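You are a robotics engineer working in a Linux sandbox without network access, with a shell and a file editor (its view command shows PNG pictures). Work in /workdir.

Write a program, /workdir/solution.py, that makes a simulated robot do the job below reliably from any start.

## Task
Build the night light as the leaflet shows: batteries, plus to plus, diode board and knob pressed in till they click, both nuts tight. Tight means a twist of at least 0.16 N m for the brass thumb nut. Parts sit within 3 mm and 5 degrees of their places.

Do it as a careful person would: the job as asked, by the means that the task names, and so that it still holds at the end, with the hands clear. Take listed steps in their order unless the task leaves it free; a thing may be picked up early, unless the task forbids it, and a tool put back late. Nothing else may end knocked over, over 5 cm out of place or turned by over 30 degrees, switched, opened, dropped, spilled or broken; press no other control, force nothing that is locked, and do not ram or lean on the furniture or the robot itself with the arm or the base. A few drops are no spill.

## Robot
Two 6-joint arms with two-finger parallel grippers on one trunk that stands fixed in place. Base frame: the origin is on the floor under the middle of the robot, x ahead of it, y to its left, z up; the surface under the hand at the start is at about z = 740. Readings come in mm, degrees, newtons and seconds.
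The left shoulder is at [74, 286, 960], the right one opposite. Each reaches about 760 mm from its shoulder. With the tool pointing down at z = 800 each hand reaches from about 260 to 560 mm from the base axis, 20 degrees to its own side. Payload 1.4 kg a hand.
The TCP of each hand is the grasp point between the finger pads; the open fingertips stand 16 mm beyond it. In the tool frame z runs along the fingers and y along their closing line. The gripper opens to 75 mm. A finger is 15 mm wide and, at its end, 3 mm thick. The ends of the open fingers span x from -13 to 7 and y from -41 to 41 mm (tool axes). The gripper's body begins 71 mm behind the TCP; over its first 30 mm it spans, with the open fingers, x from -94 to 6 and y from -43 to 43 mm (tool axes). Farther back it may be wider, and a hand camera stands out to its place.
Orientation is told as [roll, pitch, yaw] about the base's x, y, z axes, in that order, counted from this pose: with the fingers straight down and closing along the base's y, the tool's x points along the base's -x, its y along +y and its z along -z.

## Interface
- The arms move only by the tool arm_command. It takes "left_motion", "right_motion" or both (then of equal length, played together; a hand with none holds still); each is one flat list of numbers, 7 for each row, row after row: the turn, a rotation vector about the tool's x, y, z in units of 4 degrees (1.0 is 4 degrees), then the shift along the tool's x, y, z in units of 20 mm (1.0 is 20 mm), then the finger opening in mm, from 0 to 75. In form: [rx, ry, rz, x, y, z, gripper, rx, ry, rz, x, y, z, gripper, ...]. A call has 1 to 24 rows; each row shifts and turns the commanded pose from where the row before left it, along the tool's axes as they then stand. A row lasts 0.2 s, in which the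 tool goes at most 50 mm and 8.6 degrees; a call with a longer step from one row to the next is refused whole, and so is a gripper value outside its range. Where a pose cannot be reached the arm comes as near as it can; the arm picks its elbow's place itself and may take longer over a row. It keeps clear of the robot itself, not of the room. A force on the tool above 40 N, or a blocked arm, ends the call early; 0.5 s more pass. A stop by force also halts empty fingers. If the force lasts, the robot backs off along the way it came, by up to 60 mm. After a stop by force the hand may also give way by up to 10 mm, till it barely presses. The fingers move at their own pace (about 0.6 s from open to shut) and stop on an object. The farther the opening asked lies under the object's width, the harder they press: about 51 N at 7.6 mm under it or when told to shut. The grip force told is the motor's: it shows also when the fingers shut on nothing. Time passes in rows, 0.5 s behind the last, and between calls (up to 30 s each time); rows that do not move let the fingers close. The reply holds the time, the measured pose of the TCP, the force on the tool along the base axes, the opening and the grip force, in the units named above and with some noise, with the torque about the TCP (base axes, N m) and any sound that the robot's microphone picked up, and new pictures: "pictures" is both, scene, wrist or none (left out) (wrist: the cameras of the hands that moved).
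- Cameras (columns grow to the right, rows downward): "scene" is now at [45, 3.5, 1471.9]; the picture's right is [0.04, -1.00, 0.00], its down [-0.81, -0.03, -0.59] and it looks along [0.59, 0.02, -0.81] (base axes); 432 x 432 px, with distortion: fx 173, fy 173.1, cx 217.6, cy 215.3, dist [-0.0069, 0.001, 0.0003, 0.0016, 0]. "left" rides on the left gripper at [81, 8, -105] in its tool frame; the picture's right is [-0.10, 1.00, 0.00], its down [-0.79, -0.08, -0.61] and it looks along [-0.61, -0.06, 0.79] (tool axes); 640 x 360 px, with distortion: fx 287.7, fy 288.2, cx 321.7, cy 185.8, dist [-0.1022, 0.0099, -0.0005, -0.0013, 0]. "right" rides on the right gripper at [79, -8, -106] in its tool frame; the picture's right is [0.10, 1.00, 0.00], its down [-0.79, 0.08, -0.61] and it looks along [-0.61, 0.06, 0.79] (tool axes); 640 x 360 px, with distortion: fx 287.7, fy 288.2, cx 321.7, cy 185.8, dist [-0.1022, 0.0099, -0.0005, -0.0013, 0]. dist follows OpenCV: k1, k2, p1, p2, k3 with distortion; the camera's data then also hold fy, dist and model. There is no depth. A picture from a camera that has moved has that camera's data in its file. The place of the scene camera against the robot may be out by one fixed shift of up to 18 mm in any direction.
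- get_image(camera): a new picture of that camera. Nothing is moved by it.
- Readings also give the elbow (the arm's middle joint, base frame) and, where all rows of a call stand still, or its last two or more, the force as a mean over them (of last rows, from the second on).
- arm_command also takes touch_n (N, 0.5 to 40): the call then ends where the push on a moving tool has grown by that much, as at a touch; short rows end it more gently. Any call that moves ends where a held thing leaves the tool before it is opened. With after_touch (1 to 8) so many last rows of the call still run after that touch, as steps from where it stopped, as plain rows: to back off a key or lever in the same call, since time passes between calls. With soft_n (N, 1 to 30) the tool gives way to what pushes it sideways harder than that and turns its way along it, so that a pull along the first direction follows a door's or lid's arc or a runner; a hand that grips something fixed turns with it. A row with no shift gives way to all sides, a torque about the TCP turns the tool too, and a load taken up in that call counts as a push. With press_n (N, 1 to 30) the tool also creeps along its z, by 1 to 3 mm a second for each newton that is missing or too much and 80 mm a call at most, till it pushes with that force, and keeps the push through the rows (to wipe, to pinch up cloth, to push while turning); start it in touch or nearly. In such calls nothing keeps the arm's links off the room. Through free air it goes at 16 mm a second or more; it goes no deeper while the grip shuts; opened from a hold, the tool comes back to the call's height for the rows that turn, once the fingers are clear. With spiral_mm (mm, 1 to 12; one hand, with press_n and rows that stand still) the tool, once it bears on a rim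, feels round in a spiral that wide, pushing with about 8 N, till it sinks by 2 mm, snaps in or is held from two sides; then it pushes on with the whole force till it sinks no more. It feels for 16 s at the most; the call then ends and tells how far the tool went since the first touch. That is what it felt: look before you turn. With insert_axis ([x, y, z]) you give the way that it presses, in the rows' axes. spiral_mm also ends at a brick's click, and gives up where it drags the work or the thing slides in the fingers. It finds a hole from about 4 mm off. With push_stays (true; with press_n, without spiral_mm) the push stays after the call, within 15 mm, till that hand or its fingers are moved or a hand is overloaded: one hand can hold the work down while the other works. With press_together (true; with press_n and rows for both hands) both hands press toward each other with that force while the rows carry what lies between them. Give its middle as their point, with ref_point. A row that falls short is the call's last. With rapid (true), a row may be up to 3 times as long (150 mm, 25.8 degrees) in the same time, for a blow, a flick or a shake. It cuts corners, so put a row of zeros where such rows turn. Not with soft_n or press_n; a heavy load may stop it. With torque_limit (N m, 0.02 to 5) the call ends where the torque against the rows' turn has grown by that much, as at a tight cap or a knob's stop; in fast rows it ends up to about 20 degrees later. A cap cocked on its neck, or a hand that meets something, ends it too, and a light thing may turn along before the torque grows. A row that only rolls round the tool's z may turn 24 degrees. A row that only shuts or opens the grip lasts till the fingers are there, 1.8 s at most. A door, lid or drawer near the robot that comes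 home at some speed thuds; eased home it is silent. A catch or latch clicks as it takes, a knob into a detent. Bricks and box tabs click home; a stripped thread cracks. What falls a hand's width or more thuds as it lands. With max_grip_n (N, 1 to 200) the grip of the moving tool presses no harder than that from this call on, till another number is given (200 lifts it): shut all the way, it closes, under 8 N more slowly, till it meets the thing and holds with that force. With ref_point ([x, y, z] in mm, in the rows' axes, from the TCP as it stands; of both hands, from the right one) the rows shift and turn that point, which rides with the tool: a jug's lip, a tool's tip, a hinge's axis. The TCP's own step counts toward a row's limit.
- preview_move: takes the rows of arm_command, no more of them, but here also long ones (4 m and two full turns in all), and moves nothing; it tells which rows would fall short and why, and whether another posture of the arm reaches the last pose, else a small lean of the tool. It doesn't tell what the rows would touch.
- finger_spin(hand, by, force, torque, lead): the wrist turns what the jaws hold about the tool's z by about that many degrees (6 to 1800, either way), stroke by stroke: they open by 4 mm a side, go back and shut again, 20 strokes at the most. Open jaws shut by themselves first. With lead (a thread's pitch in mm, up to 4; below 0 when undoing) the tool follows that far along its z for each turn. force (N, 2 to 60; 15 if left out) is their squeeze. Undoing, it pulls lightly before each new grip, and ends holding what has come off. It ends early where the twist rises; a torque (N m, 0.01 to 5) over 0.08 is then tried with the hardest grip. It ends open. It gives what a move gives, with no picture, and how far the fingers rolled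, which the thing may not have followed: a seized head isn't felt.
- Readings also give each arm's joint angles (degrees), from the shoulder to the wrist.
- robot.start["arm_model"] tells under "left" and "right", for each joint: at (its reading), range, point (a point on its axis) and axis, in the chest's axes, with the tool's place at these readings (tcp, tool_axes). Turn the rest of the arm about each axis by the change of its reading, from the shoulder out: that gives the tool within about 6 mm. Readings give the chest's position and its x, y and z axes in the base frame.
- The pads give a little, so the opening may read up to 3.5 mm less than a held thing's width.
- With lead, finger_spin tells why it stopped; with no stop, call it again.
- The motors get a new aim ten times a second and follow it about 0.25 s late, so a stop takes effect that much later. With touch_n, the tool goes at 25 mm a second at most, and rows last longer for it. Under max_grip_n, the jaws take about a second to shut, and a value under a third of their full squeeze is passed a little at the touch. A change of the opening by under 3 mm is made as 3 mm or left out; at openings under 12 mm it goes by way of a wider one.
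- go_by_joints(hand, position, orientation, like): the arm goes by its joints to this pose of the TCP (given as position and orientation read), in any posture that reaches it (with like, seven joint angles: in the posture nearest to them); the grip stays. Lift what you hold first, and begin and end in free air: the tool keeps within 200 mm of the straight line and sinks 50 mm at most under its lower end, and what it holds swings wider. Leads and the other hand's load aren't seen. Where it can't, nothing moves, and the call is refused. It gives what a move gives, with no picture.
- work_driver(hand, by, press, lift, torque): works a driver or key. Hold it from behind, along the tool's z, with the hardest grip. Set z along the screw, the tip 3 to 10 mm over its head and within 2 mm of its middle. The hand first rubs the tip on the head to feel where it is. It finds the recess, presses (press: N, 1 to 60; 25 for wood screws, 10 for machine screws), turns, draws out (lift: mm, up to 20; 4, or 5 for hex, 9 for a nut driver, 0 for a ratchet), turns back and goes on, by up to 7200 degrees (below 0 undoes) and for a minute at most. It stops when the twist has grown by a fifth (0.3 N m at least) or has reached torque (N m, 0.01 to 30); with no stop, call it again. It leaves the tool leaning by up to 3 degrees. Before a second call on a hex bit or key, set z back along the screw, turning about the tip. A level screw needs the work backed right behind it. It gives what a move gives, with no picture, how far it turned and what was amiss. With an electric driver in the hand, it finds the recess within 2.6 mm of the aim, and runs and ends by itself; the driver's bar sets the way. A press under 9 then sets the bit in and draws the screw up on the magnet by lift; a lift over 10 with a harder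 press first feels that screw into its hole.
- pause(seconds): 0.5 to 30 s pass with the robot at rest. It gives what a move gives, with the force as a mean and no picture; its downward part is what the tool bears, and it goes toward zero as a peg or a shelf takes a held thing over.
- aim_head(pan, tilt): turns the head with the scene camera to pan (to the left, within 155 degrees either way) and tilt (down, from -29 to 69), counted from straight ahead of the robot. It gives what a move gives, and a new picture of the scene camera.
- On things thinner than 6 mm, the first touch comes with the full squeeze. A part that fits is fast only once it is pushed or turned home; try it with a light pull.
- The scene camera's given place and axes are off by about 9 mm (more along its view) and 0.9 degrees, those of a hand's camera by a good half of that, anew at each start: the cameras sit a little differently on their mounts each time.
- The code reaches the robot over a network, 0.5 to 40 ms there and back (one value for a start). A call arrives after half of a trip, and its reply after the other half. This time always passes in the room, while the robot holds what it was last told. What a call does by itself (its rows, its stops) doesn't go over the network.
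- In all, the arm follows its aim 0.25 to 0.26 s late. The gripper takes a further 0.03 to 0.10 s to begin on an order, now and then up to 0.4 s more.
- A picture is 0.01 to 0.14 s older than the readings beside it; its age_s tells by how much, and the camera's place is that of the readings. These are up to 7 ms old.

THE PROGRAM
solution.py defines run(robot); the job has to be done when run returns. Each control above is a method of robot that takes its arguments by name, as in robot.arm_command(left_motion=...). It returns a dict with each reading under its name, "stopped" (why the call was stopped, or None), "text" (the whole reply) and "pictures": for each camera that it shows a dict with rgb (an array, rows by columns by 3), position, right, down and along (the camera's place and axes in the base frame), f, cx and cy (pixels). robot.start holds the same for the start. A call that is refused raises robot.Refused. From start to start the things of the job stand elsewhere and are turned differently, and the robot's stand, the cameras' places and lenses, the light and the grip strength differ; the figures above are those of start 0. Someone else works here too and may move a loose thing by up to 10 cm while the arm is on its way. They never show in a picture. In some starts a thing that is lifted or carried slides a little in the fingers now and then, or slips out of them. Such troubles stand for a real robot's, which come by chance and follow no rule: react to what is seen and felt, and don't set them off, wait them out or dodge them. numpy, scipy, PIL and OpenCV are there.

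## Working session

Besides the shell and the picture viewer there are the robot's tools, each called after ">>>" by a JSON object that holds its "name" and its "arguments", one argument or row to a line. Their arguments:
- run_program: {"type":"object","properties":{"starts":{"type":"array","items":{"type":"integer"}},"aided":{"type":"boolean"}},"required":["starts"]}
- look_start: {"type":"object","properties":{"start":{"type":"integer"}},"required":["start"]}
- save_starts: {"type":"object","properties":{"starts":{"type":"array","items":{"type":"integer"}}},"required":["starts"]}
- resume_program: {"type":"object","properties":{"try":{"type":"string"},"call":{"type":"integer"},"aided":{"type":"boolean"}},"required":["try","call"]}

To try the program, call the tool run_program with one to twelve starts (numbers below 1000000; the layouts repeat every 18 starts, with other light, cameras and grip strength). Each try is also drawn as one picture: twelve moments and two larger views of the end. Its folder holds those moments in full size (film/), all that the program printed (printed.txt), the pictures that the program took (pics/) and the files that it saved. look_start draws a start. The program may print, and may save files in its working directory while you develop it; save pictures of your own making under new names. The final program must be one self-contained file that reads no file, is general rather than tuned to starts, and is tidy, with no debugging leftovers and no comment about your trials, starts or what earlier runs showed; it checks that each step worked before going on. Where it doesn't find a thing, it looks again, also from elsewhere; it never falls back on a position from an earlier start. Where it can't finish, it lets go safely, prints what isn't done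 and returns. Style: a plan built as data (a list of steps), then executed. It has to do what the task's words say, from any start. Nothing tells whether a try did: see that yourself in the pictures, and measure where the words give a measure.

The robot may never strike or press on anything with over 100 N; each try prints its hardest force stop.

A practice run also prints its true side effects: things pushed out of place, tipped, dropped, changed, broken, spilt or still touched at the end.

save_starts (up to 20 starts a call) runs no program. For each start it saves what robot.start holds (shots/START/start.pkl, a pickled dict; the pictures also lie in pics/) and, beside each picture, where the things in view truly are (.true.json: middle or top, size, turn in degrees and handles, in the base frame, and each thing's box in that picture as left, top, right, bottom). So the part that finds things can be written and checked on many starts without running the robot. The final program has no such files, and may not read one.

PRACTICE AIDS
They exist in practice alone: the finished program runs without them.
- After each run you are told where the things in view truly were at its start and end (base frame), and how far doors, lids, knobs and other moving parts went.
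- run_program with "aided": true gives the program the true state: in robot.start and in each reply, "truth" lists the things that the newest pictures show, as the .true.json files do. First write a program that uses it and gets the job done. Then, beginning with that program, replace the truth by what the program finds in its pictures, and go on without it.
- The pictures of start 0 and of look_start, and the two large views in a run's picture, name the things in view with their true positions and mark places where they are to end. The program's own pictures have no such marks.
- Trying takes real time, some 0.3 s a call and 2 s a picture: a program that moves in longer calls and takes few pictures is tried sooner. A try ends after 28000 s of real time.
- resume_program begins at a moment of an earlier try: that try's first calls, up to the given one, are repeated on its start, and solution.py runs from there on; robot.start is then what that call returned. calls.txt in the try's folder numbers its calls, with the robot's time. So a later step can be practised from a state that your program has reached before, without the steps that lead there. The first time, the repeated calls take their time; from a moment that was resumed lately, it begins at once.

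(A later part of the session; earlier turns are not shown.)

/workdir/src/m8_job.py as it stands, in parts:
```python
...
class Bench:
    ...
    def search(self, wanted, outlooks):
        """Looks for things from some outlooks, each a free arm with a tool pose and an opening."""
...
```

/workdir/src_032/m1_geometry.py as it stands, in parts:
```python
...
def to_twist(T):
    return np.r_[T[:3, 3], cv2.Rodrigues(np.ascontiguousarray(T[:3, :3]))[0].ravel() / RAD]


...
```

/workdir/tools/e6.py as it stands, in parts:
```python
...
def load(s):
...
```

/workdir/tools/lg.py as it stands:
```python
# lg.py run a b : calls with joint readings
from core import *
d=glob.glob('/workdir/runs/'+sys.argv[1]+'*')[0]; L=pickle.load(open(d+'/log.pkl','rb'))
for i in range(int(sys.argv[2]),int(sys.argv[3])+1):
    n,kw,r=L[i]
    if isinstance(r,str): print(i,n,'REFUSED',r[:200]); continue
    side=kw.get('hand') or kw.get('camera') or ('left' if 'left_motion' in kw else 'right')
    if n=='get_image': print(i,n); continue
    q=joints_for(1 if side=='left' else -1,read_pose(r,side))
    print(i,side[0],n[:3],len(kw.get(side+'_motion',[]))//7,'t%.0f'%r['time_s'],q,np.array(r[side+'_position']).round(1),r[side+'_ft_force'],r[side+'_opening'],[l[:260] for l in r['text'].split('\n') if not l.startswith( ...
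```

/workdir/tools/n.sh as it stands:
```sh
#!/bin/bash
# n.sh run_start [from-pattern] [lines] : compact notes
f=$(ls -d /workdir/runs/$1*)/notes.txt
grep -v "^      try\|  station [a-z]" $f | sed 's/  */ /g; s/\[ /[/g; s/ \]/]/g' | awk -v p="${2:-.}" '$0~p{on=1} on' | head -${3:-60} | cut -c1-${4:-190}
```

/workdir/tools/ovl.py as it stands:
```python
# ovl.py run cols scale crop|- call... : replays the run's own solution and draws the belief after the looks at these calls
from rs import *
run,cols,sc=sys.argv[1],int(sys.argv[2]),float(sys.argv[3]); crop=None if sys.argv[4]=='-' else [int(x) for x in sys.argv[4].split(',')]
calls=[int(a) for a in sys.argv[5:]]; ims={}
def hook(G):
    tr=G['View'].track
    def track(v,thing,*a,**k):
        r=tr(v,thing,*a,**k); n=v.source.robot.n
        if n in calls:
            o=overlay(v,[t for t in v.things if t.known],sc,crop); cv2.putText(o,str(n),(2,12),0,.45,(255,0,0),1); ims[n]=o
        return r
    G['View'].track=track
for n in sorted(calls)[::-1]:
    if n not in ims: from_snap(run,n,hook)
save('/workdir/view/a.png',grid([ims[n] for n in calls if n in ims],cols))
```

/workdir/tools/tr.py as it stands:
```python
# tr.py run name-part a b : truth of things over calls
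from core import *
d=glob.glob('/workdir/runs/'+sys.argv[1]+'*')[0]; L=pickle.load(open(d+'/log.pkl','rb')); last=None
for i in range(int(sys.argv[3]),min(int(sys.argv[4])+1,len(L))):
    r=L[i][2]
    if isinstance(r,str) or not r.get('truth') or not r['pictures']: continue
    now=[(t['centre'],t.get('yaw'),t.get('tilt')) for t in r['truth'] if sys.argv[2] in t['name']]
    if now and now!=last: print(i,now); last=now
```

```bash
cd /workdir && for r in 26 40; do echo "#### $r"; grep -B9 -A3 "TROUBLE.*base is not" runs/034_start$r/notes.txt | grep -v "diode board\|^      try" | sed 's/  */ /g' | cut -c1-170; done
```

```text
#### 26
 turned [-0.49 -0.45 5.25] 220.0 TRUE [-104.22 -1.75 57. ] yaw -109.0 tilt 0 base [355.0, 99.0, 769.0] -119.0
 pull 0.5840326853714259
 [431l] base True 0.88/94/4.9 slip 0 
 stroke 217 h 6.5 False [-0.09 -3.14 27.15] [0.1, -1.2, 1.7] [-0.07, -0.28, 0.11] 22.6 57.2 []
 [437l] base True 0.56/62/2.1 slip 0 
 stroke 218 h 5.9 False [-0.68 -2.34 26.88] [0.8, -0.8, 0.8] [-0.04, -0.23, 0.04] 22.3 56.7 []
 [443l] base False 0.55/61/1.8 slip 0 
TROUBLE call 443: the base is not where it was
== second nut try 1 call 443 t 749
#### 40
 [466r] nut True 1.00/41/0.7 slip 0 
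 steer 3 miss 0.39 [ 0. 1.08 0. -0.07 0.06 -0. ]
 [470r] base True 0.79/378/2.0 slip 0 
 [470r] nut True 1.00/41/0.6 slip 0 
 steer 1 miss 0.18 [ 0. 1.13 0. -0. 0.06 0. ]
 hover [ 2.67 -1.55 14.23] 6.784443588601903 [ 53. 26. 109. 39. 87. -103.] [ 0.03 -0.35 -0.28 -0.03 0.11 0.06]
 sunk [-0.61 0.81 5.24] -2.2057696063203593 [-0.6, -1.8, 0.4]
 [473r] base False None 0.78/370/6.3
TROUBLE call 473: the base is not where it was
== second nut try 1 call 473 t 857
--
 [511r] nut True 1.00/41/1.1 slip 0 
 steer 1 miss 0.22 [0. 0.7 0. 0.04 0.04 0. ]
 [513r] base True 0.80/381/0.9 slip 0 
 [513r] nut True 1.00/41/1.1 slip 0 
 steer 0 miss 0.31 [0. 0.71 0. 0.05 0.06 0.01]
 hover [ 1.95 -1.05 11.66] 4.213482984307575 [ 53. 27. 109. 39. 87. -102.] [-0.01 -0.3 -0.15 -0.01 0.16 0.08]
 sunk [0.21 0.01 6.04] -1.4099469172759882 [-1.5, -1.0, 2.5]
 [515r] base False None 0.77/385/5.9
TROUBLE call 515: the base is not where it was
== second nut try 2 call 515 t 931
--
 [563r] nut True 0.95/38/1.4 slip 0 
 steer 1 miss 0.45 [ 0. 0.92 0. -0.1 -0. -0.01]
 [565r] base True 0.80/379/0.6 slip 0 
 [565r] nut True 1.00/40/1.4 slip 0 
 steer 0 miss 0.50 [ 0. 0.92 0. -0.11 0.02 -0.01]
 hover [ 1.76 -1.04 12.95] 5.49930402087864 [ 53. 26. 110. 39. 88. -102.] [-0. -0.09 -0.26 -0.03 0.2 -0.03]
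 sunk [0.11 0.16 6.78] -0.6689184607963625 [-1.7, -2.1, 2.7]
 [567r] base False None 0.79/394/5.5
TROUBLE call 567: the base is not where it was
== second nut try 3 call 567 t 1013
```

```bash
cd /workdir && cat > tools/v1.py <<'E'
from rs import *
import core
for d in sorted(glob.glob('/workdir/runs/034*')):
    start,snaps=pickle.load(open(d+'/snaps.pkl','rb'))
    import re; notes=open(d+'/notes.txt').read(); c=int(re.search(r'top plate try 0 call (\d+)',notes)[1])
    S=pickle.loads(snaps[c]); print(d[-2:], *[to_twist(S['things'][i][1]).round(2) for i in (9,10,11)])
E
python3 tools/v1.py; grep -h "  left" runs/034*/notes.txt | head -0
```

```text
19 [40.12 -0.17 14.96  0.25 -0.11 -0.01] [-62.01  11.45  25.27   0.     0.     0.18] [-61.98 -11.26  25.3    0.     0.11  -0.14]
21 [39.78 -0.04 15.06  0.12  0.02  0.15] [-61.67  11.9   25.54   0.     0.12  -0.2 ] [-61.84 -10.84  25.43  -0.     0.01  -0.16]
23 [39.82  0.14 14.24 -0.28  0.03  0.22] [-62.12  11.37  25.37  -0.     0.33  -0.01] [-62.26 -11.74  25.44  -0.     0.43   0.02]
26 [ 40.06  -0.03  14.91  -0.34  -0.02 179.9 ] [-61.7   10.89  25.42   0.     0.46   0.15] [-62.08 -11.62  25.32  -0.     0.29   0.14]
28 [39.86 -0.01 14.25  0.08  0.05  0.21] [-61.56  11.95  25.55   0.    -0.07  -0.04] [-62.45 -11.07  25.64   0.     0.06  -0.1 ]
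29 [39.44  0.2  14.32 -0.3   0.05  0.2 ] [-61.87  11.22  25.94  -0.     1.92  -0.09] [-62.05 -11.76  25.32   0.     0.26   0.26]
33 [39.62  0.12 14.48 -0.29  0.1   0.12] [-62.06  11.21  25.32  -0.     0.27  -0.06] [-62.05 -11.61  25.3   -0.    -0.63  -0.28]
34 [39.68  0.09 14.35 -0.17  0.02  0.04] [-62.19  11.53  25.34  -0.    -0.54  -0.15] [-62.09 -11.66  25.32   0.     0.18  -0.04]
38 [37.12 -0.01 15.96 -0.13 -0.04  0.33] [-62.15  11.58  25.37  -0.     0.45  -0.22] [-62.02 -11.25  25.33  -0.     0.01  -0.14]
40 [40.05  0.06 14.82 -0.06  0.1   0.37] [-60.55  11.82  28.27   0.    -0.67  -0.49] [-61.71 -10.93  25.51  -0.    -0.02  -0.34]
43 [40.24  0.01 15.2  -0.04 -0.21  0.05] [-62.08  11.38  25.37   0.     0.15   0.01] [-62.07 -11.72  25.3    0.     0.37  -0.03]
48 [ 39.51  -0.22  14.47  -0.09   0.05 179.69] [-61.81  10.98  25.35  -0.     0.09   0.22] [-62.12 -11.74  25.29  -0.    -0.16   0.34]
```

```bash
cd /workdir && python3 tools/ovl.py 034_start40 2 1.25 60,0,580,330 470 473 && cp view/a.png view/b1.png && python3 tools/ovl.py 034_start26 2 1.25 60,0,580,330 431 443 && python3 -c "
import cv2,numpy as np
cv2.imwrite('view/a.png',np.vstack([cv2.imread('view/b1.png'),cv2.imread('view/a.png')]))"
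```

```text
(no output)
```

View /workdir/view/a.png

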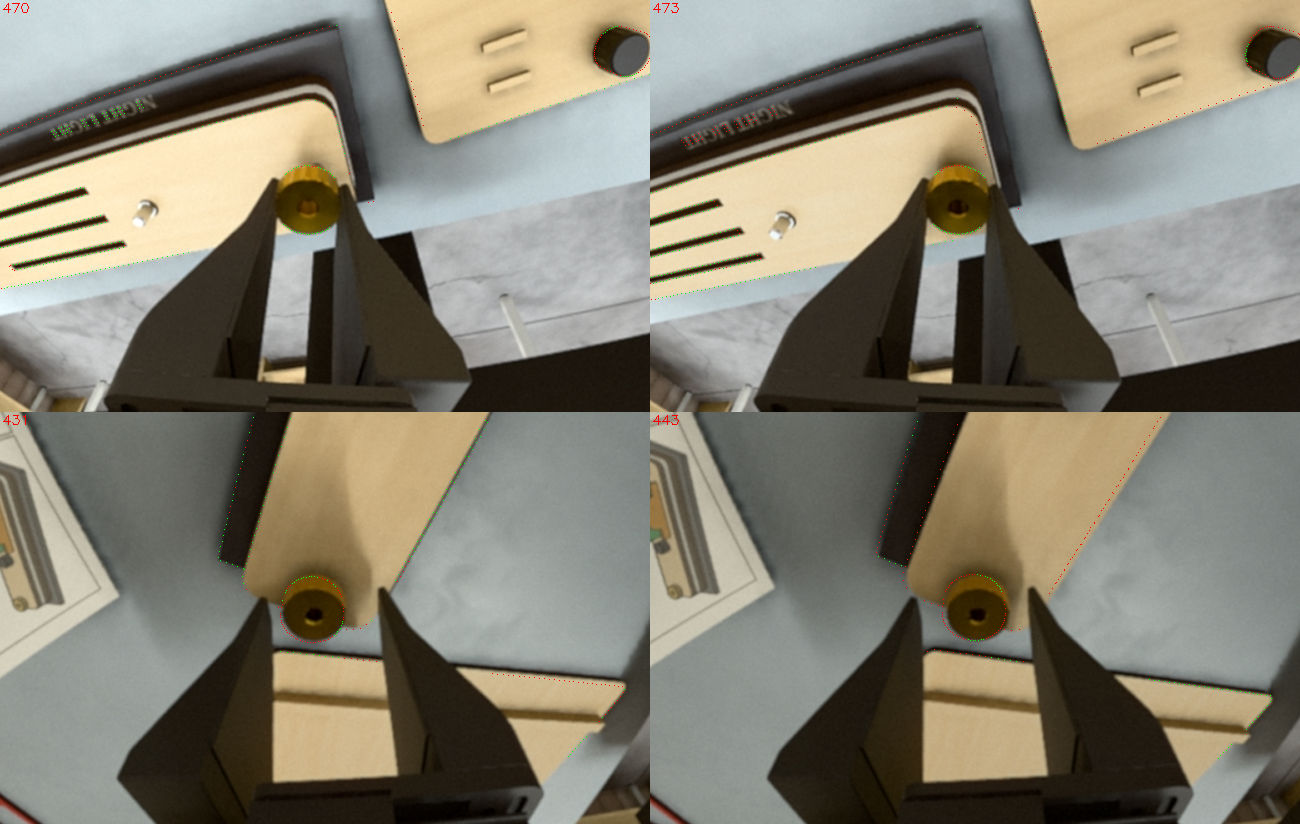

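```bash
cd /workdir && for d in runs/03[0-4]*; do python3 - $d <<'P'
import sys,re
d=sys.argv[1]; step=''
out=[]
for l in open(d+'/notes.txt'):
    if l.startswith('=='): step=l[3:].split(' try')[0][:13]
    if l.startswith('TROUBLE'): out.append(step+'@'+re.sub(r'the (left|right) arm has stopped short: stopped in row \d+ \(\w+ hand\): ','',l[13:].strip()).replace('the ','')[:48])
if d[5:8] in ('032','033','034'): print(d[5:], ' | '.join(out[:6]))
P
done; grep -c "left the tool" runs/034*/printed.txt
```

```text
032_start107 second nut@510: right arm has stopped short: out of reach | second nut@527: right arm has stopped short: out of reach | second nut@544: right arm has stopped short: out of reach | orange pane@887: orange pane does not find its way into its 
032_start31 white frame@153: white frame has been moved | white frame@156: left arm does not reach that far | first nut@257: held thing left tool; commanded pose is now
032_start36 blue pane@1086: blue pane does not find its way into its p | blue pane@1270: blue pane does not find its way into its p | blue pane@1556: blue pane does not find its way into its p | blue pane@1879: blue pane does not find its way into its p | blue pane@2158: blue pane does not find its way into its p | blue pane@2434: blue pane does not find its way into its p
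032_start38 walnut frame@185: no arm can take walnut frame to its place | walnut frame@186: no arm can take walnut frame to its place | walnut frame@187: no arm can take walnut frame to its place | walnut frame@226: no arm can take walnut frame to its place | walnut frame@226: no arm can take walnut frame to its place | walnut frame@226: no arm can take walnut frame to its place
032_start40 first battery@63: fingers have not closed on battery | first battery@82: fingers have not closed on battery | white frame@309: white frame does not lie where it was put | knob@626: knob is not where it was
032_start43 first battery@49: held thing left tool; commanded pose is now  | second batter@98: held thing left tool; commanded pose is now  | top plate@309: top plate has left hand | first nut@362: no arm can take base to its place | first nut@439: nut does not find its way into its place
032_start45 white frame@207: white frame is not where it was
032_start48 diode board@126: held thing left tool; commanded pose is now | diode board@145: held thing left tool; commanded pose is now | diode board@231: diode board is nowhere to be seen
033_start36 white frame@113: fingers have not closed on white frame
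033_start40 
034_start19 diode board@130: held thing left tool; commanded pose is now | diode board@151: base has left hand | top plate@276: held thing left tool; commanded pose is now | second nut@437: nut does not sit in hand as it should | second nut@438: held thing left tool; commanded pose is now | second nut@453: nut has been moved
034_start21 blue pane@754: fingers have not closed on blue pane
034_start23 second batter@166: battery does not find its way into its plac | white frame@392: base is not where it was | top plate@475: base is nowhere to be seen
034_start26 second nut@443: base is not where it was
034_start28 
034_start29 first nut@254: nut is not where it was | first nut@273: held thing left tool; commanded pose is now | second nut@395: nut is not where it was | second nut@481: nut is nowhere to be seen
034_start33 white frame@223: white frame does not lie where it was put
034_start34 white frame@201: white frame does not lie where it was put | blue pane@656: blue pane is not where it was
034_start38 diode board@198: held thing left tool; commanded pose is now
034_start40 first battery@47: held thing left tool; commanded pose is now  | second batter@129: battery is not where it was | white frame@238: fingers have not closed on white frame | white frame@262: white frame does not lie where it was put | second nut@473: base is not where it was | second nut@515: base is not where it was
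034_start43 second nut@591: nut is not on its post | second nut@780: held thing left tool; commanded pose is now | second nut@803: held thing left tool; commanded pose is now | second nut@1061: held thing left tool; commanded pose is no | second nut@1081: base is not where it was | second nut@1128: base is nowhere to be seen
034_start48 first battery@63: fingers have not closed on battery | diode board@144: held thing left tool; commanded pose is now
runs/034_start19/printed.txt:4
runs/034_start21/printed.txt:0
runs/034_start23/printed.txt:0
runs/034_start26/printed.txt:0
runs/034_start28/printed.txt:0
runs/034_start29/printed.txt:1
runs/034_start33/printed.txt:0
runs/034_start34/printed.txt:0
runs/034_start38/printed.txt:1
runs/034_start40/printed.txt:1
runs/034_start43/printed.txt:3
runs/034_start48/printed.txt:1
```

```bash
cd /workdir; for r in 33 34 40; do echo "#### $r"; grep -B9 -A4 "TROUBLE.*does not lie" runs/034_start$r/notes.txt | grep -v "diode board\|^      try" | sed 's/  */ /g' | cut -c1-170; done; python3 tools/ovl.py 034_start33 2 1 - 223 && cp view/a.png view/b1.png && python3 tools/ovl.py 034_start34 2 1 - 201 && cp view/a.png view/b2.png && python3 tools/ovl.py 034_start40 2 1 - 238 262 && python3 -c "
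import cv2,numpy as np
cv2.imwrite('view/a.png',np.vstack([np.hstack([cv2.imread('view/b1.png')[:,:640],cv2.imread('view/b2.png')[:,:640]]),cv2.resize(cv2.imread('view/a.png'),(1280,360))]))"
```

```text
#### 33
 white frame: left cost 16.1 final False gap 8.0 tool [104.5 -6.85 19.57 23.51 -23.51 87.75] goal [494.68 175. 740. 0. -0. 180. ]
 [210l] white frame True 1.00/330/1.8 slip 0 
 [211l] white frame True 1.00/286/1.8 slip 0 
 steer 0 miss 0.89 [0. 0. 0. 0.18 0.1 0. ]
 grasp err [-0.81 0.64 -0.68 0.05 -0.14 0.11]
 [215l] white frame True 1.00/232/1.5 slip 0 
 in hand [ 1.46 -0.05 1.08 -0.11 0.56 -0.25] 23.8 [6.1, 0.1, -1.5]
 [218l] white frame True 0.93/217/1.0 slip 0 
 [223l] white frame False 0.55/156/0.8 slip 0 
TROUBLE call 223: the white frame does not lie where it was put
== white frame try 1 call 223 t 407
#### 34
 white frame: left cost 19.3 final False gap 8.0 tool [-104.5 21.33 18.92 -31.3 -31.3 -85.99] goal [512.77 125. 740. 0. 0. 120. ]
 [189l] white frame True 0.99/330/2.2 slip 0 
 [190l] white frame True 0.99/298/2.1 slip 0 
 steer 0 miss 2.41 [ 0. 0. 0. -0.4 0.51 0. ]
 grasp err [ 1.31 -1.15 -0.49 -0.11 0.14 0.25]
 [194l] white frame True 0.97/244/4.9 slip 0.25 
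 in hand [-1.41 -0.03 1.49 0.07 -0.85 -0.19] 23.9 [7.4, 1.4, -0.7]
 [196l] white frame True 0.75/189/1.0 slip 0 
 [201l] white frame False 0.41/133/4.3 slip 0 
TROUBLE call 201: the white frame does not lie where it was put
== white frame try 1 call 201 t 369
#### 40
 white frame: left cost 17.6 final False gap 8.0 tool [-104.5 -9.33 18.92 31.3 -31.3 85.99] goal [421.7 275. 740. 0. -0. 180. ]
 [250l] white frame True 1.00/348/1.0 slip 0 
 [251l] white frame True 0.98/314/1.0 slip 0 
 steer 0 miss 0.51 [ 0. 0. 0. -0.12 -0.04 0. ]
 grasp err [ 0.97 -0.47 -0.85 0.07 -0.09 -0.26]
 [255l] white frame True 0.96/258/0.7 slip 0 
 in hand [-0.94 -0.01 1.58 -0.11 0.17 0.09] 23.7 [5.4, 2.8, -2.3]
 [257l] white frame True 0.87/236/1.4 slip 0 
 [262l] white frame False None 0.59/197/6.5
TROUBLE call 262: the white frame does not lie where it was put
== white frame try 2 call 262 t 506
```

View /workdir/view/a.png

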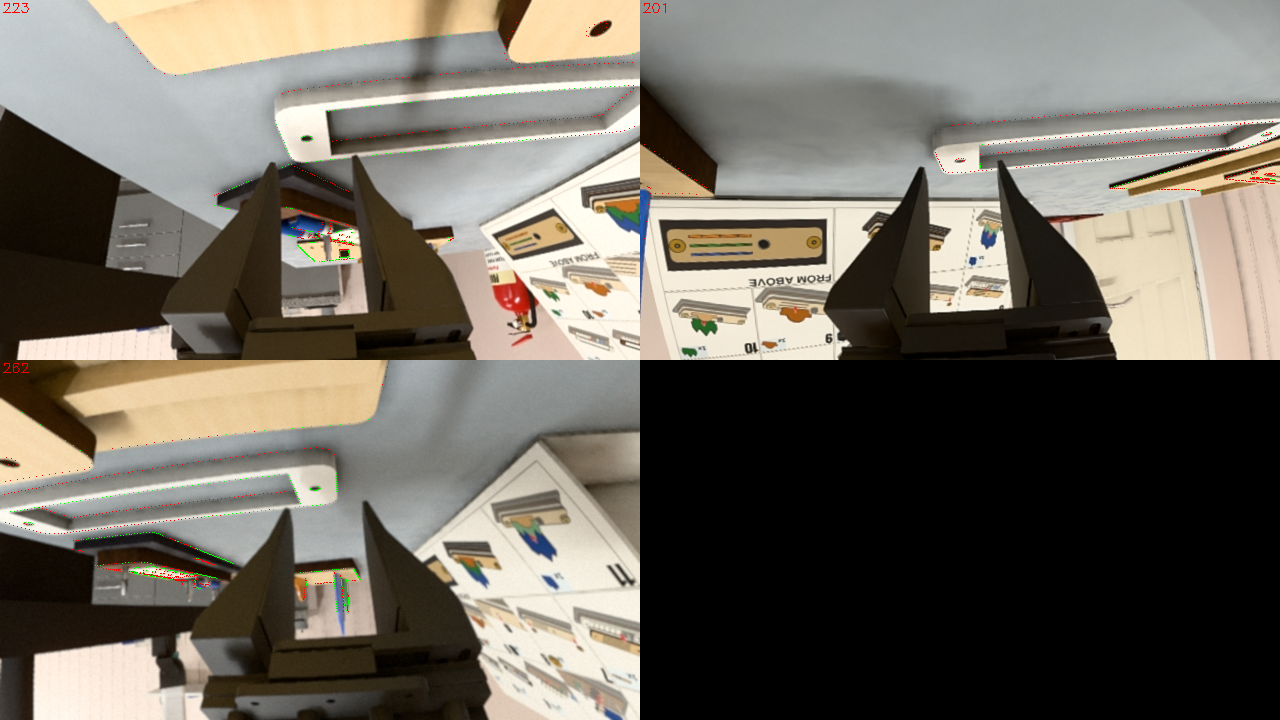

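```bash
cd /workdir && for r in 034_start21 034_start40 034_start48 032_start40 033_start36; do echo "#### $r"; grep -B6 -A2 "TROUBLE.*have not closed" runs/$r/notes.txt | grep -v "diode board\|^      try\|station" | sed 's/  */ /g' | cut -c1-170; done; python3 tools/lg.py 034_start21 748 754 | cut -c1-200;  python3 tools/lg.py 034_start40 232 238 | cut -c1-200; python3 tools/lg.py 034_start48 57 63 | cut -c1-200; python3 tools/lg.py 033_start36 107 113 | cut -c1-200
```

```text
#### 034_start21
 [745r] pane board True 0.95/136/2.6 slip 0 
 [745r] blue pane True 1.00/60/1.3 slip 0 
 [746r] pane board True 1.00/156/1.9 slip 0 
 [746r] blue pane True 0.57/50/2.2 slip 0.25 
 steer 3 miss 15.57 [ 0. 0. 0. 3.44 -0.71 0. ]
 grasp err [ -0.01 12.21 -11.42 -3.39 0.53 0.27]
TROUBLE call 754: the fingers have not closed on the blue pane
== blue pane try 1 call 754 t 1212
#### 034_start40
 white frame: left cost 15.9 final False gap 8.0 tool [104.5 -16.17 19.68 15.69 -15.69 89. ] goal [446.7 275. 740. 0. 0. 0. ]
 [232l] white frame True 0.99/331/1.4 slip 0 
 [233l] white frame True 0.98/285/1.3 slip 0 
 steer 0 miss 0.87 [ 0. 0. 0. -0.18 -0.08 0. ]
 grasp err [ 0.15 0.22 -4.99 -0.12 0.17 -0.02]
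TROUBLE call 238: the fingers have not closed on the white frame
== white frame try 1 call 238 t 458
#### 034_start48
 [54l] base True 0.87/293/1.6 slip 0 
 battery: left cost 2.5 final True gap 8.0 tool [-14.35 0. 13.75 0. -10. 0. ] goal [ 429.32 149.06 768.21 -0. -0. -120.1 ]
 [57l] battery True 0.99/73/1.0 slip 0 
 [58l] battery True 0.97/71/1.1 slip 0 
 steer 0 miss 0.45 [ 0. 0. 0. -0.07 0.1 0. ]
 grasp err [ 0.11 -0.51 1.42 0.03 0.12 0.03]
TROUBLE call 63: the fingers have not closed on the battery
== first battery, plus to plus try 1 call 63 t 152
#### 032_start40
 [54] base True 0.96/291/0.8 slip 0 
 battery: right cost 9.5 final False gap 8.0 tool [ -1.5 0. 12.8 0. -0. 180. ] goal [ 424.56 -25. 747. 0. 0. -120. ]
 [59] battery True 0.87/65/1.4 slip 0 
 [60] battery True 0.81/61/1.3 slip 0 
 steer 0 miss 1.08 [0. 0. 0. 0.06 0.33 0. ]
 grasp err [ 1.31 0.17 -0.28 -0.04 -0.04 0.56]
TROUBLE call 63: the fingers have not closed on the battery
== first battery, plus to plus try 1 call 63 t 153
--
 battery: left cost 10.5 final False gap 8.0 tool [ -1.35 0. 13.75 0. -10. 0. ] goal [424.56 -25. 747. 0. 0. 60. ]
 [78] battery True 0.97/72/0.7 slip 0 
 [79] battery True 0.92/67/0.7 slip 0 
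 steer 0 miss 1.10 [0. 0. 0. 0.23 0.08 0. ]
 grasp err [-0.14 -0.68 -0.44 0.08 -0.07 -0.05]
TROUBLE call 82: the fingers have not closed on the battery
== first battery, plus to plus try 2 call 82 t 201
#### 033_start36
 white frame: left cost 15.1 final False gap 8.0 tool [104.5 4.17 19.68 -15.69 -15.69 -89. ] goal [408.96 319.11 756.01 0.02 -0.01 104.14]
 [105l] white frame True 0.98/334/4.9 slip 0 
 [106l] white frame True 0.99/326/3.1 slip 0 
 steer 2 miss 1.91 [0. 0. 0. 0.42 0.05 0. ]
 grasp err [-8.17 -0.26 -8.73 0.04 -1.59 -0.15]
TROUBLE call 113: the fingers have not closed on the white frame
== white frame try 1 call 113 t 221
748 r arm 2 t1205 [ 3.29 60.48 36.43 76.02 90.66 96.15] [ 591.2 -227.6  881.8] [6.1, -0.1, 1.3] 19.8 
749 r arm 2 t1206 [ 3.26 60.55 36.36 76.11 90.55 96.14] [ 591.  -227.5  881.5] [4.2, -0.1, 0.7] 19.8 
750 r arm 6 t1208 [ 3.41 56.2  47.24 67.51 90.88 96.15] [ 590.8 -227.1  871.1] [4.2, -1.2, 2.4] 19.8 
751 r arm 4 t1209 [ 3.42 56.45 47.48 67.82 90.9  96.16] [ 588.1 -227.2  867.4] [1.2, -1.6, 5.3] 19.6 
752 r arm 3 t1210 [ 3.41 56.67 47.29 68.08 90.88 96.25] [ 587.5 -227.3  866.2] [4.2, -0.4, 6.4] 19.6 
753 r arm 2 t1211 [ 3.4  56.71 48.17 68.57 90.83 96.35] [ 581.8 -227.6  861.2] [-2.0, -1.2, 0.2] 0.0 
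754 r arm 2 t1212 [ 3.4  56.75 48.07 68.63 90.83 96.35] [ 581.9 -227.6  861.3] [-2.1, -0.6, -0.3] 0.0 
232 l arm 23 t451 [-13.86  64.78  42.32  66.58  90.65  -6.82] [537.6 425.2 814.2] [-5.9, -2.1, 0.0] 44.9 
233 l arm 7 t453 [-13.23  69.17  39.67  65.12  90.03  -6.39] [545.4 419.2 788. ] [-6.4, -0.9, 0.4] 40.9 
234 l arm 5 t454 [-13.34  71.4   38.58  63.94  90.3   -6.6 ] [548.  421.8 773.3] [-6.5, -1.1, 1.4] 40.9 
235 l arm 2 t455 [-13.11  71.34  38.86  63.68  90.7   -6.58] [548.2 421.  772.7] [-3.9, -0.9, 3.5] 40.9 
236 l arm 2 t456 [-13.44  71.03  39.48  63.31  90.39  -6.6 ] [547.4 422.8 772.6] [-1.7, -1.0, 5.4] 40.9 
237 l arm 2 t457 [-13.38  71.21  38.79  63.36  90.81  -6.84] [549.6 424.3 774. ] [-2.7, -1.5, 3.1] 0.0 
238 l arm 2 t458 [-13.39  71.04  39.1   63.12  90.8   -6.84] [549.7 424.3 774.1] [-3.3, -0.3, 1.4] 0.0 
57 l arm 10 t145 [ 52.9   60.1   51.13  64.15  82.2  -37.33] [354.8 -83.4 814.4] [-3.8, 5.1, 0.5] 44.8 
58 l arm 6 t147 [ 53.06  62.34  53.77  59.41  82.64 -36.87] [354.8 -84.  784.3] [1.1, 0.0, 1.2] 29.8 
59 l arm 4 t148 [ 52.79  63.87  55.4   56.34  82.39 -37.26] [356.  -82.6 764.5] [-0.4, -0.2, 0.8] 29.8 
60 l arm 2 t149 [ 52.92  63.68  55.48  56.24  82.49 -37.2 ] [355.7 -83.6 765.7] [1.4, -2.2, -0.9] 29.8 
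61 l arm 2 t150 [ 52.94  63.67  55.46  56.28  82.49 -37.19] [355.6 -83.7 765.9] [1.9, -1.6, -1.0] 29.8 
62 l arm 2 t151 [ 52.96  63.76  55.38  56.26  82.49 -37.27] [355.6 -83.9 765.4] [-1.0, 1.6, 0.2] 22.7 
63 l arm 2 t152 [ 52.96  63.76  55.38  56.26  82.49 -37.27] [355.6 -83.9 765.4] [-1.9, 1.2, 0.0] 22.7 
107 l arm 2 t215 [-24.86  66.7   41.22  56.39  90.43   0.81] [546.7 526.2 802.9] [5.4, 2.9, 0.4] 40.9 
108 l arm 2 t216 [-24.82  66.23  41.98  56.79  90.43   0.85] [543.3 524.2 803.3] [-0.9, -0.6, -0.3] 40.9 
109 l arm 6 t217 [-24.84  69.21  41.19  53.8   90.75   0.54] [549.7 528.6 781.3] [1.3, 1.5, 1.5] 40.9 
110 l arm 2 t218 [-24.86  69.63  42.03  54.64  90.75   0.62] [541.5 525.  773.3] [0.2, 1.3, 0.1] 40.9 
111 l arm 3 t219 [-24.82  68.68  40.66  54.46  90.59   0.65] [551.2 528.5 788.4] [-1.1, -0.6, -0.3] 40.9 
112 l arm 2 t220 [-24.79  68.96  41.    54.65  90.59   0.68] [548.4 526.9 784.2] [0.5, 0.8, 0.0] 0.0 
113 l arm 2 t221 [-24.79  68.86  41.22  54.53  90.59   0.68] [548.2 526.8 784.1] [-2.4, -1.1, -0.2] 0.0 
```

```bash
cd /workdir && python3 tools/ovl.py 034_start21 2 1 - 745 746 && cp view/a.png view/b1.png && python3 tools/ovl.py 034_start40 2 1 - 233 && cp view/a.png view/b2.png && python3 tools/ovl.py 034_start48 2 1 - 58 && python3 -c "
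import cv2,numpy as np
cv2.imwrite('view/a.png',np.vstack([cv2.imread('view/b1.png'),np.hstack([cv2.imread('view/b2.png')[:,:640],cv2.imread('view/a.png')[:,:640]])]))"; python3 tools/tr.py 034_start40 white 225 250; python3 tools/tr.py 034_start48 battery 55 80
```

```text
227 [([550.0, 528.0, 755.0], -84.0, 13)]
242 [([554.0, 516.0, 754.0], -81.0, 12)]
57 [([353.0, -105.0, 753.0], -90.0, 0), ([297.0, -49.0, 751.0], 89.0, 10)]
70 [([353.0, -105.0, 753.0], -90.0, 0), ([297.0, -49.0, 751.0], 88.0, 10)]
```

View /workdir/view/a.png

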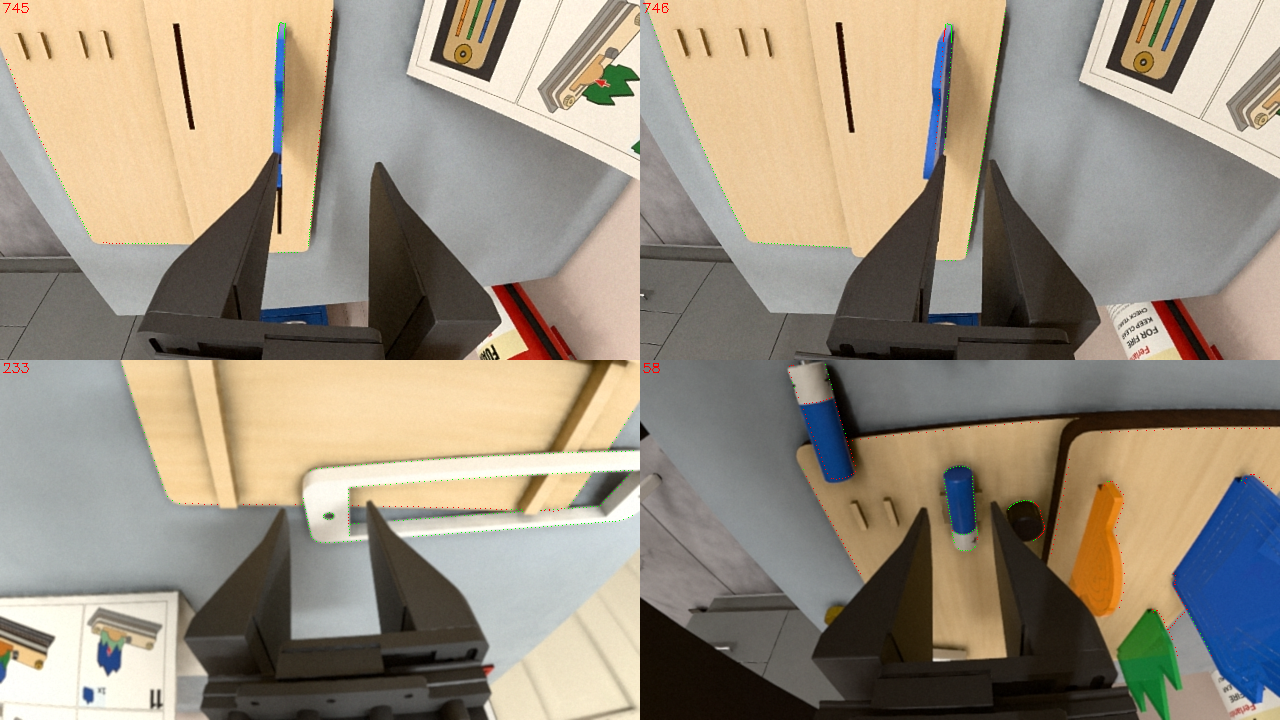

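```bash
cd /workdir && python3 tools/lg.py 034_start21 741 747 | cut -c1-200; grep -B12 "745r\] pane board" runs/034_start21/notes.txt | cut -c1-170; echo; tools/n.sh 034_start23 "== second battery.* try 0" 70 170 | grep -v "steer\|diode\|True [01]\.[6-9].*slip 0 \|True 1.00" ; echo; grep -B6 -A6 "TROUBLE.*blue pane is not" runs/034_start34/notes.txt | cut -c1-170
```

```text
741 r arm 2 t1188 [ 50.14  44.57  69.87  53.59  83.19 -41.98] [369.5  55.8 857.2] [-0.1, -0.1, -0.9] 12.0 
742 r arm 5 t1190 [ 50.02  43.24  65.33  59.33  83.18 -42.08] [370.   54.9 887.1] [0.3, 0.3, -2.3] 12.0 
743 r go_ 0 t1190 [ 50.02  43.19  65.36  59.34  83.18 -42.07] [369.9  54.8 887.3] [0.5, 0.3, -2.1] 12.0 
744 r arm 24 t1196 [20.4  46.81 44.73 72.88 88.19 44.49] [509.5 -94.3 955.2] [-5.5, -2.0, -1.5] 45.0 
745 r arm 19 t1200 [ 2.93 62.09 29.86 78.38 90.75 96.19] [ 602.5 -230.6  898.6] [-2.6, -0.8, 2.8] 45.0 
746 r arm 7 t1202 [ 3.35 60.68 36.25 76.95 90.96 96.08] [ 587.7 -228.1  880.2] [1.6, 0.0, 4.8] 19.6 
747 r arm 2 t1204 [ 3.3  60.27 36.51 76.36 90.74 96.16] [ 589.8 -227.8  883. ] [-1.4, 0.1, -0.7] 19.8 
    landed [0. 0.] [ 0.5  -0.17 13.01] -7.710970488624184 TRUE [38.01 -0.33 86.  ] yaw 0.0 tilt 4 base [376.0, 3.0, 769.0] 92.0
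    lowered [ 0.99 -0.48  1.39] [-3.0, -3.6, -0.5]
    [739r] base True 0.97/291/0.8 slip 0 
    [739r] diode board None None 
    [739r] green pane True 1.00/27/0.4 slip 0 
    down [-0.07  0.51  0.67  0.24  0.52  1.6 ]
    [742r] base True 0.96/303/0.9 slip 0 
    [742r] diode board None None 
    [742r] green pane True 0.98/50/0.8 slip 0 
  left [0.17 0.07 0.07] 0.23421659331919317 TRUE [41.04  0.57 74.  ] yaw 0.0 tilt 0 base [376.0, 3.0, 769.0] 92.0
== blue pane try 0 call 742 t 1190
  blue pane: right cost 5.7 final True gap 8.0 tool [  1.5    0.   105.46   0.     0.     0.  ] goal [358.46  42.83 770.    -0.26  -0.    92.09]
    [745r] pane board True 0.95/136/2.6 slip 0 

== second battery, plus to plus try 0 call 83 t 178
 station 245 [296.46 150. 743. 0. 0. -90.] 30.5 38.9
 battery: left cost 2.5 final True gap 8.0 tool [-14.35 0. 13.75 0. -10. 0.] goal [283.86 212.72 768.39 0. -0. -90.21]
 grasp err [-1.26 1.09 -0.58 -0.34 -0.4 0.01]
 in hand [0.89 -0.02 0.22 0.13 1.28 0.17] 13.0 [-0.6, 0.8, -2.8]
 hover [1.38 3.66 15.51] 5.208620117585383 [21. 10. 140. 28. 81. -67.] [0.01 -0.54 -0.29 -0.05 0. 0.05]
 sunk [-0.64 -2.14 7.15] -3.1457457382189205 [-1.0, 0.0, 1.6]
 landed [0. 0.] [-0.25 -2.32 7.33] -2.968017465639605 TRUE [-63. -13. 33.] yaw 1.0 tilt 0 base [294.0, 150.0, 769.0] -90.0
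 press 4 [-0.6, -0.1, 1.1] [281.92 226.12 789.77] []
 press 8 [1.6, -0.7, 4.5] [282.26 226.34 787.93] []
 press 12 [-0.5, 1.3, 8.9] [282.94 226.3 785.2] []
 press 17 [-2.4, 0.9, 21.2] [283.08 226.36 784.88] []
 press 22 [-1.1, 0.6, 24.3] [282.24 226.74 783.82] []
 press 27 [-1.5, 0.1, 27.9] [280.11 227.51 782.42] []
 press 31 [-1.2, -0.4, 31.7] [279.08 227.96 781.89] []
 post 0.15328886007720943 [220.37 47.15 848.47 19.89 -15.26 -14.76]
 [114r] battery False 0.35/13/1.7 slip 0 
 side False slide [-0. -0. 0. 0. 0. 0.] before [-0.57 -0.05 -0.32 0.03 0.82 0.17]
 hover [1.13 2.86 14.58] 4.282776902763317 [21. 10. 140. 28. 81. -68.] [0.01 -0.54 -0.27 -0.14 0. 0.09]
 sunk [-0.39 -0.98 9.31] -0.9893016631530145 [-2.4, -0.8, 5.8]
 rubbed [-0.36 -1.96 6.89] -3.408078591857816 [-0.1, 0.5, 0.7]
 landed [0. 0.] [0.3 -0.99 7.29] -3.014064598638697 TRUE [-62. -13. 33.] yaw 0.0 tilt 1 base [295.0, 150.0, 769.0] -90.0
 press 4 [-1.0, -1.3, 1.9] [283.49 225.89 789.52] []
 press 8 [0.1, 1.4, 4.9] [283.42 225.9 788.26] []
 press 12 [-0.8, 0.5, 10.5] [283.55 225.92 785.23] []
 press 17 [-2.2, -0.4, 20.9] [283.46 226.02 784.91] []
 press 22 [-2.7, 0.6, 24.0] [282.23 226.58 783.45] []
 press 27 [-2.0, 0.0, 28.9] [280.86 227.16 782.16] []
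 press 31 [-2.6, 0.8, 33.8] [280.04 227.26 781.84] []
 hover [2.18 2.81 14.55] 4.247190840944995 [21. 10. 140. 27. 80. -68.] [0.01 -0.54 -0.13 -0.23 0. 0.09]
 sunk [0.12 -2.46 6.88] -3.416522845937834 [-1.7, 0.3, 1.5]
 landed [0.8 0.] [0.49 -2.8 7.06] -3.2358482239055775 TRUE [-62. -15. 33.] yaw 0.0 tilt 1 base [295.0, 150.0, 769.0] -90.0

    [654r] green pane True 0.96/77/1.7 slip 0 
  left [-0.21 -0.42  0.1 ] 0.4360883262023669 TRUE [39.99  0.7  74.  ] yaw 0.0 tilt 0 base [369.0, 48.0, 769.0] -91.0
== blue pane try 0 call 654 t 1109
  blue pane: right cost 9.6 final True gap 8.0 tool [ 14.85  -0.   106.73  46.59  -0.   173.87] goal [385.9    8.58 770.21   0.08  -0.18 -90.45]
    [656r] pane board True 0.98/101/0.4 slip 0 
    [656r] blue pane False 0.32/24/2.2 slip 0 
TROUBLE call 656: the blue pane is not where it was
== blue pane try 1 call 656 t 1114
      try [ 491.07 -176.78  745.96   -0.03   -0.02  -91.46] -> [ 491.07 -176.78  745.96   -0.03   -0.02  -91.46] [  0. 160.]
      try [ 566.05 -178.69  745.95   -0.03   -0.02  -91.46] -> [ 566.12 -178.92  745.95    1.62   -2.33  -91.76] [245.  17.]
      try [ 487.8  -304.74  746.03   -0.03   -0.02  -91.46] -> [ 487.8  -304.74  746.03   -0.03   -0.02  -91.46] [  0. 134.]
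      try [ 562.78 -306.65  746.02   -0.03   -0.02  -91.46] -> [ 562.78 -306.65  746.02   -0.03   -0.02  -91.46] [ 0. 20.]
  found blue pane True [ 566.12 -178.92  745.95    1.62   -2.33  -91.76] [245.  17.]
```

```bash
cd /workdir && tools/n.sh 034_start43 "== diode.* try 0" 140 170 | grep "landed\|press\|hover\|==\|False\|slip [1.]\|in hand" | head -40; echo; tools/n.sh 034_start38 "== diode.* try 1" 420 170 | grep "landed\|press\|==\|False\|slip [1]\|slip 0.25\|in hand\|left" | head -70
```

```text
== diode board try 0 call 163 t 279
 in hand [1.14 0.09 0.53 0.43 -0.23 -0.15] 41.2 [0.5, -0.4, -1.8]
 hover [-1.79 0.28 12.31] 3.810671350196639 [49. 67. 43. 50. 86. -12.] [-0.1 -0.03 -0.74 -0.19 0.08 0.06]
 landed [0. 0.] [-1.32 0.14 7.73] -0.7743231393256345 TRUE [38.08 0.05 28.] yaw 0.0 tilt 0 base [443.0, 153.0, 769.0] -120.0
 [192l] diode board False 0.38/41/2.0 slip 0 
 side False slide [-0. -0. -0. 0. 0. 0.] before [0.12 -0.02 -0.28 0.4 -0.26 -0.15]
 hover [-2.74 0.16 15.3] 6.801745486619961 [49. 66. 44. 49. 86. -12.] [-0.1 -0.79 -0.78 -0.06 0.08 0.06]
 landed [0. 0.] [-1.89 0.92 8.08] -0.42132454383481743 TRUE [36.71 0.41 28.] yaw 0.0 tilt 1 base [443.0, 153.0, 769.0] -120.0
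 hover [-4.34 0.57 18.5] 9.999598314899526 [49. 66. 44. 49. 86. -12.] [-0.1 -0.79 -0.64 -0.15 -0.01 0.06]
 landed [0.8 0.] [-0.25 -0.91 7.93] -0.5730883401324043 TRUE [38.58 -0.82 28.] yaw 0.0 tilt 1 base [443.0, 153.0, 769.0] -120.0
 hover [-2.52 -0.15 13.01] 4.509623630869168 [49. 66. 44. 48. 86. -12.] [-0.1 -0.79 -0.57 -0.23 -0.04 0.06]
 landed [-0.8 0.] [-0.78 -0.37 8.11] -0.390840812550028 TRUE [38.58 -0.82 28.] yaw 0.0 tilt 1 base [443.0, 153.0, 769.0] -120.0
 [263l] diode board False 0.39/42/1.3 slip 0 
 side False slide [0. -0. -0. 0. 0. 0.] before [0.03 -0. -0.2 0.38 -0.26 -0.16]
 hover [-0.5 0.83 10.45] 1.9473505790483152 [49. 67. 44. 49. 86. -12.] [-0.1 -0.94 -0.55 -0.29 -0.04 0.06]
 landed [0. 0.7] [-0.18 0.78 7.81] -0.6881892369065561 TRUE [38.94 0.55 27.] yaw 0.0 tilt 0 base [443.0, 153.0, 769.0] -120.0
 hover [-2.42 -0.72 15.32] 6.822371598204494 [49. 67. 43. 49. 86. -12.] [-0.1 -0.38 -0.66 -0.23 0.08 0.06]
 landed [0. -0.7] [1.37 0.43 1.98] -6.524437551012898 TRUE [40.31 0.18 22.] yaw 0.0 tilt 1 base [443.0, 153.0, 769.0] -120.0
 press 4 [-1.8, -1.1, 4.6] [422.04 113.1 780.33] []
 press 8 [-5.0, -5.3, 8.9] [421.91 113.1 778.4] []
 press 12 [0.2, 1.1, 14.9] [421.7 112.81 777.48] []
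 press 17 [-4.5, -5.2, 18.7] [420.86 112.11 775.26] ['heard: snap']
== walnut frame try 0 call 301 t 445
 in hand [-0.74 0.09 0.85 0.23 -0.26 -0.21] 56.8 [-0.1, -0.1, -1.9]

== diode board try 1 call 198 t 440
 in hand [-1.23 1.18 -0.68 0.22 -0.2 -0.89] 41.4 [-0.3, 0.0, -4.0]
 landed [0. 0.] [0.15 0.24 3.37] -5.129378133270212 TRUE [40.31 -0.18 22.] yaw -180.0 tilt 1 base [349.0, 49.0, 769.0] 120.0
 press 4 [-0.3, 0.8, 2.4] [331.19 80.13 779.31] []
 press 8 [-1.2, -0.5, 9.0] [331.05 79.31 778.12] []
 press 12 [0.1, 0.6, 13.3] [330.48 78.82 776.03] ['heard: snap']
 [237r] diode board False 0.55/83/1.5 slip 0 
 [237r] diode board True 1.00/152/2.2 slip 0.25 
 left [-2.99 0.05 1.43] 0.30797414152570385 TRUE [40.31 -0.18 20.] yaw -180.0 tilt 0 base [349.0, 49.0, 769.0] 120.0
== walnut frame try 0 call 237 t 518
 walnut frame: left cost 19.8 final False gap 8.0 tool [-104.5 -9.45 18.07 23.51 23.51 -87.75] goal [245.06 397.27 755.98 0.03 -0.05 91.51]
 in hand [-1.37 -0.66 0.4 -1.63 -0.57 -0.57] 23.9 [-0.1, 1.2, -2.7]
 walnut frame: left cost 1.6 final True gap 8.0 tool [-53.5 0. 18.3 0. 0. 0.] goal [349.98 51.96 757.77 -0.01 0.02 -59.85]
 in hand [0.36 0.15 -0.33 0.34 -0.32 -0.] 56.8 [-0.2, -1.2, -2.7]
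 [265l] diode board False 0.61/72/0.7 slip 0 
 [265l] walnut frame True 0.78/226/1.0 slip 1 
 [267l] diode board False None 0.93/118/5.3
 [272l] diode board False 0.61/80/1.6 slip 0 
 [276l] diode board False None 0.88/112/5.2
 [278l] diode board False None 0.87/110/5.2
 [281l] diode board False None 0.90/121/5.3
 landed [0. 0.] [0.99 0.31 32.42] -5.02920045366011 TRUE [0.87 -0.5 53.] yaw 0.0 tilt 2 base [349.0, 49.0, 769.0] 120.0
 [284l] diode board False 0.54/84/0.7 slip 0 
 [287l] diode board False 0.45/70/0.6 slip 0 
 left [0. -0. 0.] 0.0 TRUE [-0. 0. 20.] yaw 0.0 tilt 0 base [349.0, 49.0, 769.0] 120.0
== white frame try 0 call 287 t 612
 white frame: left cost 1.4 final True gap 8.0 tool [53.5 0. 18.3 0. -0. 180.] goal [348.77 50.65 767.6 0.02 0.01 120.37]
 in hand [-0.54 -0.06 1.28 -0.54 0.22 -0.09] 57.0 [-0.5, 0.7, -2.8]
 [298l] diode board False None 0.99/113/5.4
 [300l] diode board False 0.60/76/1.0 slip 0 
 [306l] diode board False None 0.83/106/5.3
 [310l] diode board False 0.61/77/3.7 slip 0 
 [313l] diode board False 0.60/76/1.4 slip 0 
 [316l] diode board False 0.58/79/1.2 slip 0 
 landed [0. 0.] [0.65 0.18 22.71] -4.735991412429261 TRUE [0.5 0.87 53.] yaw 0.0 tilt 0 base [349.0, 49.0, 769.0] 120.0
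 [318l] diode board False 0.62/97/0.9 slip 0 
 [318l] white frame True 0.83/148/2.0 slip 0.25 
 [321l] diode board False 0.53/82/1.1 slip 0 
 left [-0. -0. 0.] 0.0 TRUE [0.87 -0.5 30.] yaw 0.0 tilt 0 base [349.0, 49.0, 769.0] 120.0
== top plate try 0 call 321 t 675
 top plate: left cost 2.1 final True gap 8.0 tool [83.5 0. 18.3 0. -0. 180.] goal [347.59 50.48 777.57 0.02 -0. 120.55]
 in hand [0.22 -0.09 0.49 -0.46 0.18 -0.17] 57.3 [0.0, 0.9, -3.0]
 [331l] base True 0.94/76/3.5 slip 1 
 [339l] base True 0.95/79/2.7 slip 0.25 
 landed [0. 0.] [0.68 0.93 15.53] -4.924881902174889 TRUE [1.87 1.23 58.] yaw 0.0 tilt 0 base [349.0, 49.0, 769.0] 120.0
 [357l] base True 1.00/83/2.4 slip 0.25 
 landed [0. 0.] [0.59 1. 16.72] -3.7348039579305805 TRUE [1.87 1.23 59.] yaw 0.0 tilt 1 base [349.0, 49.0, 769.0] 120.0
 [377l] base True 0.98/65/2.6 slip 0.25 
 landed [0.8 0.] [2.19 0.36 16.71] -3.7412434787343045 TRUE [2.73 0.73 60.] yaw -1.0 tilt 1 base [349.0, 49.0, 769.0] 120.0
 [400l] base True 1.00/84/2.0 slip 0.25 
 landed [-0.8 0.] [3.3 1.66 16.79] -3.6580684554643312 TRUE [4.6 1.96 60.] yaw 0.0 tilt 1 base [349.0, 49.0, 769.0] 120.0
 [424l] base True 1.00/80/1.8 slip 0.25 
 landed [0. 0.7] [2.45 2.25 16.88] -3.571274813661489 TRUE [3.73 2.46 60.] yaw -1.0 tilt 1 base [349.0, 49.0, 769.0] 120.0
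 [441l] base True 1.00/79/1.6 slip 0.25 
 landed [0. -0.7] [3.43 0.55 16.82] -3.6323215792045858 TRUE [4.1 1.1 60.] yaw 0.0 tilt 1 base [349.0, 49.0, 769.0] 120.0
 landed [1.6 0.] [4.17 0.99 16.42] -4.033634443038977 TRUE [5.46 1.46 60.] yaw -1.0 tilt 1 base [349.0, 49.0, 769.0] 120.0
 landed [-1.6 0.] [-0.24 -0.48 12.47] -7.981258459793594 TRUE [1.37 0.37 53.] yaw 0.0 tilt 0 base [349.0, 49.0, 769.0] 120.0
 left [0. -0. 0.] 0.0 TRUE [0.5 0.87 42.] yaw 0.0 tilt 0 base [349.0, 49.0, 769.0] 120.0
== first nut try 0 call 511 t 938
 nut: right cost 18.4 final False gap 8.0 tool [1.49 -0.16 20.3 -0. -0. -6.] goal [301.55 -75. 740. 0. 0. 60.]
 in hand [-0.66 1.3 1.14 0.13 -0.12 0.] 22.4 [0.8, 0.3, -2.7]
 [524r] nut True 1.00/46/1.4 slip 0.25 
 nut: left cost 0.5 final True gap 8.0 tool [-1.5 0. 20.3 0. -0. 180.] goal [293.22 141.52 785.52 -0.94 0.42 120.26]
 in hand [-0.83 -0.02 1.55 0.03 0.12 0.] 23.8 [-0.8, 0.3, -2.6]
 [553l] base True 0.95/288/2.8 slip 0.25 
 landed [0. 0.] [-0.64 0.27 5.7] -1.7484191811054188 TRUE [103.94 0.03 58.] yaw 80.0 tilt 0 base [349.0, 50.0, 770.0] 120.0
 stroke 219 h 6.5 False [-1.33 0.67 28.22] [2.7, 1.1, 0.5] [-0.2, 0.06, 0.07] 22.5 58.0 []
 stroke 218 h 5.9 False [-1.28 0.66 27.75] [2.4, 1.3, 2.5] [-0.17, 0.16, 0.01] 22.5 57.8 []
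 stroke 219 h 5.3 False [-1.23 1.03 26.16] [3.9, 0.5, 1.3] [-0.12, 0.26, 0.02] 22.7 58.4 []
 stroke 219 h 4.7 False [-0.88 0.53 26.42] [3.4, 0.4, -0.8] [-0.01, 0.33, 0.05] 22.5 57.9 []
```

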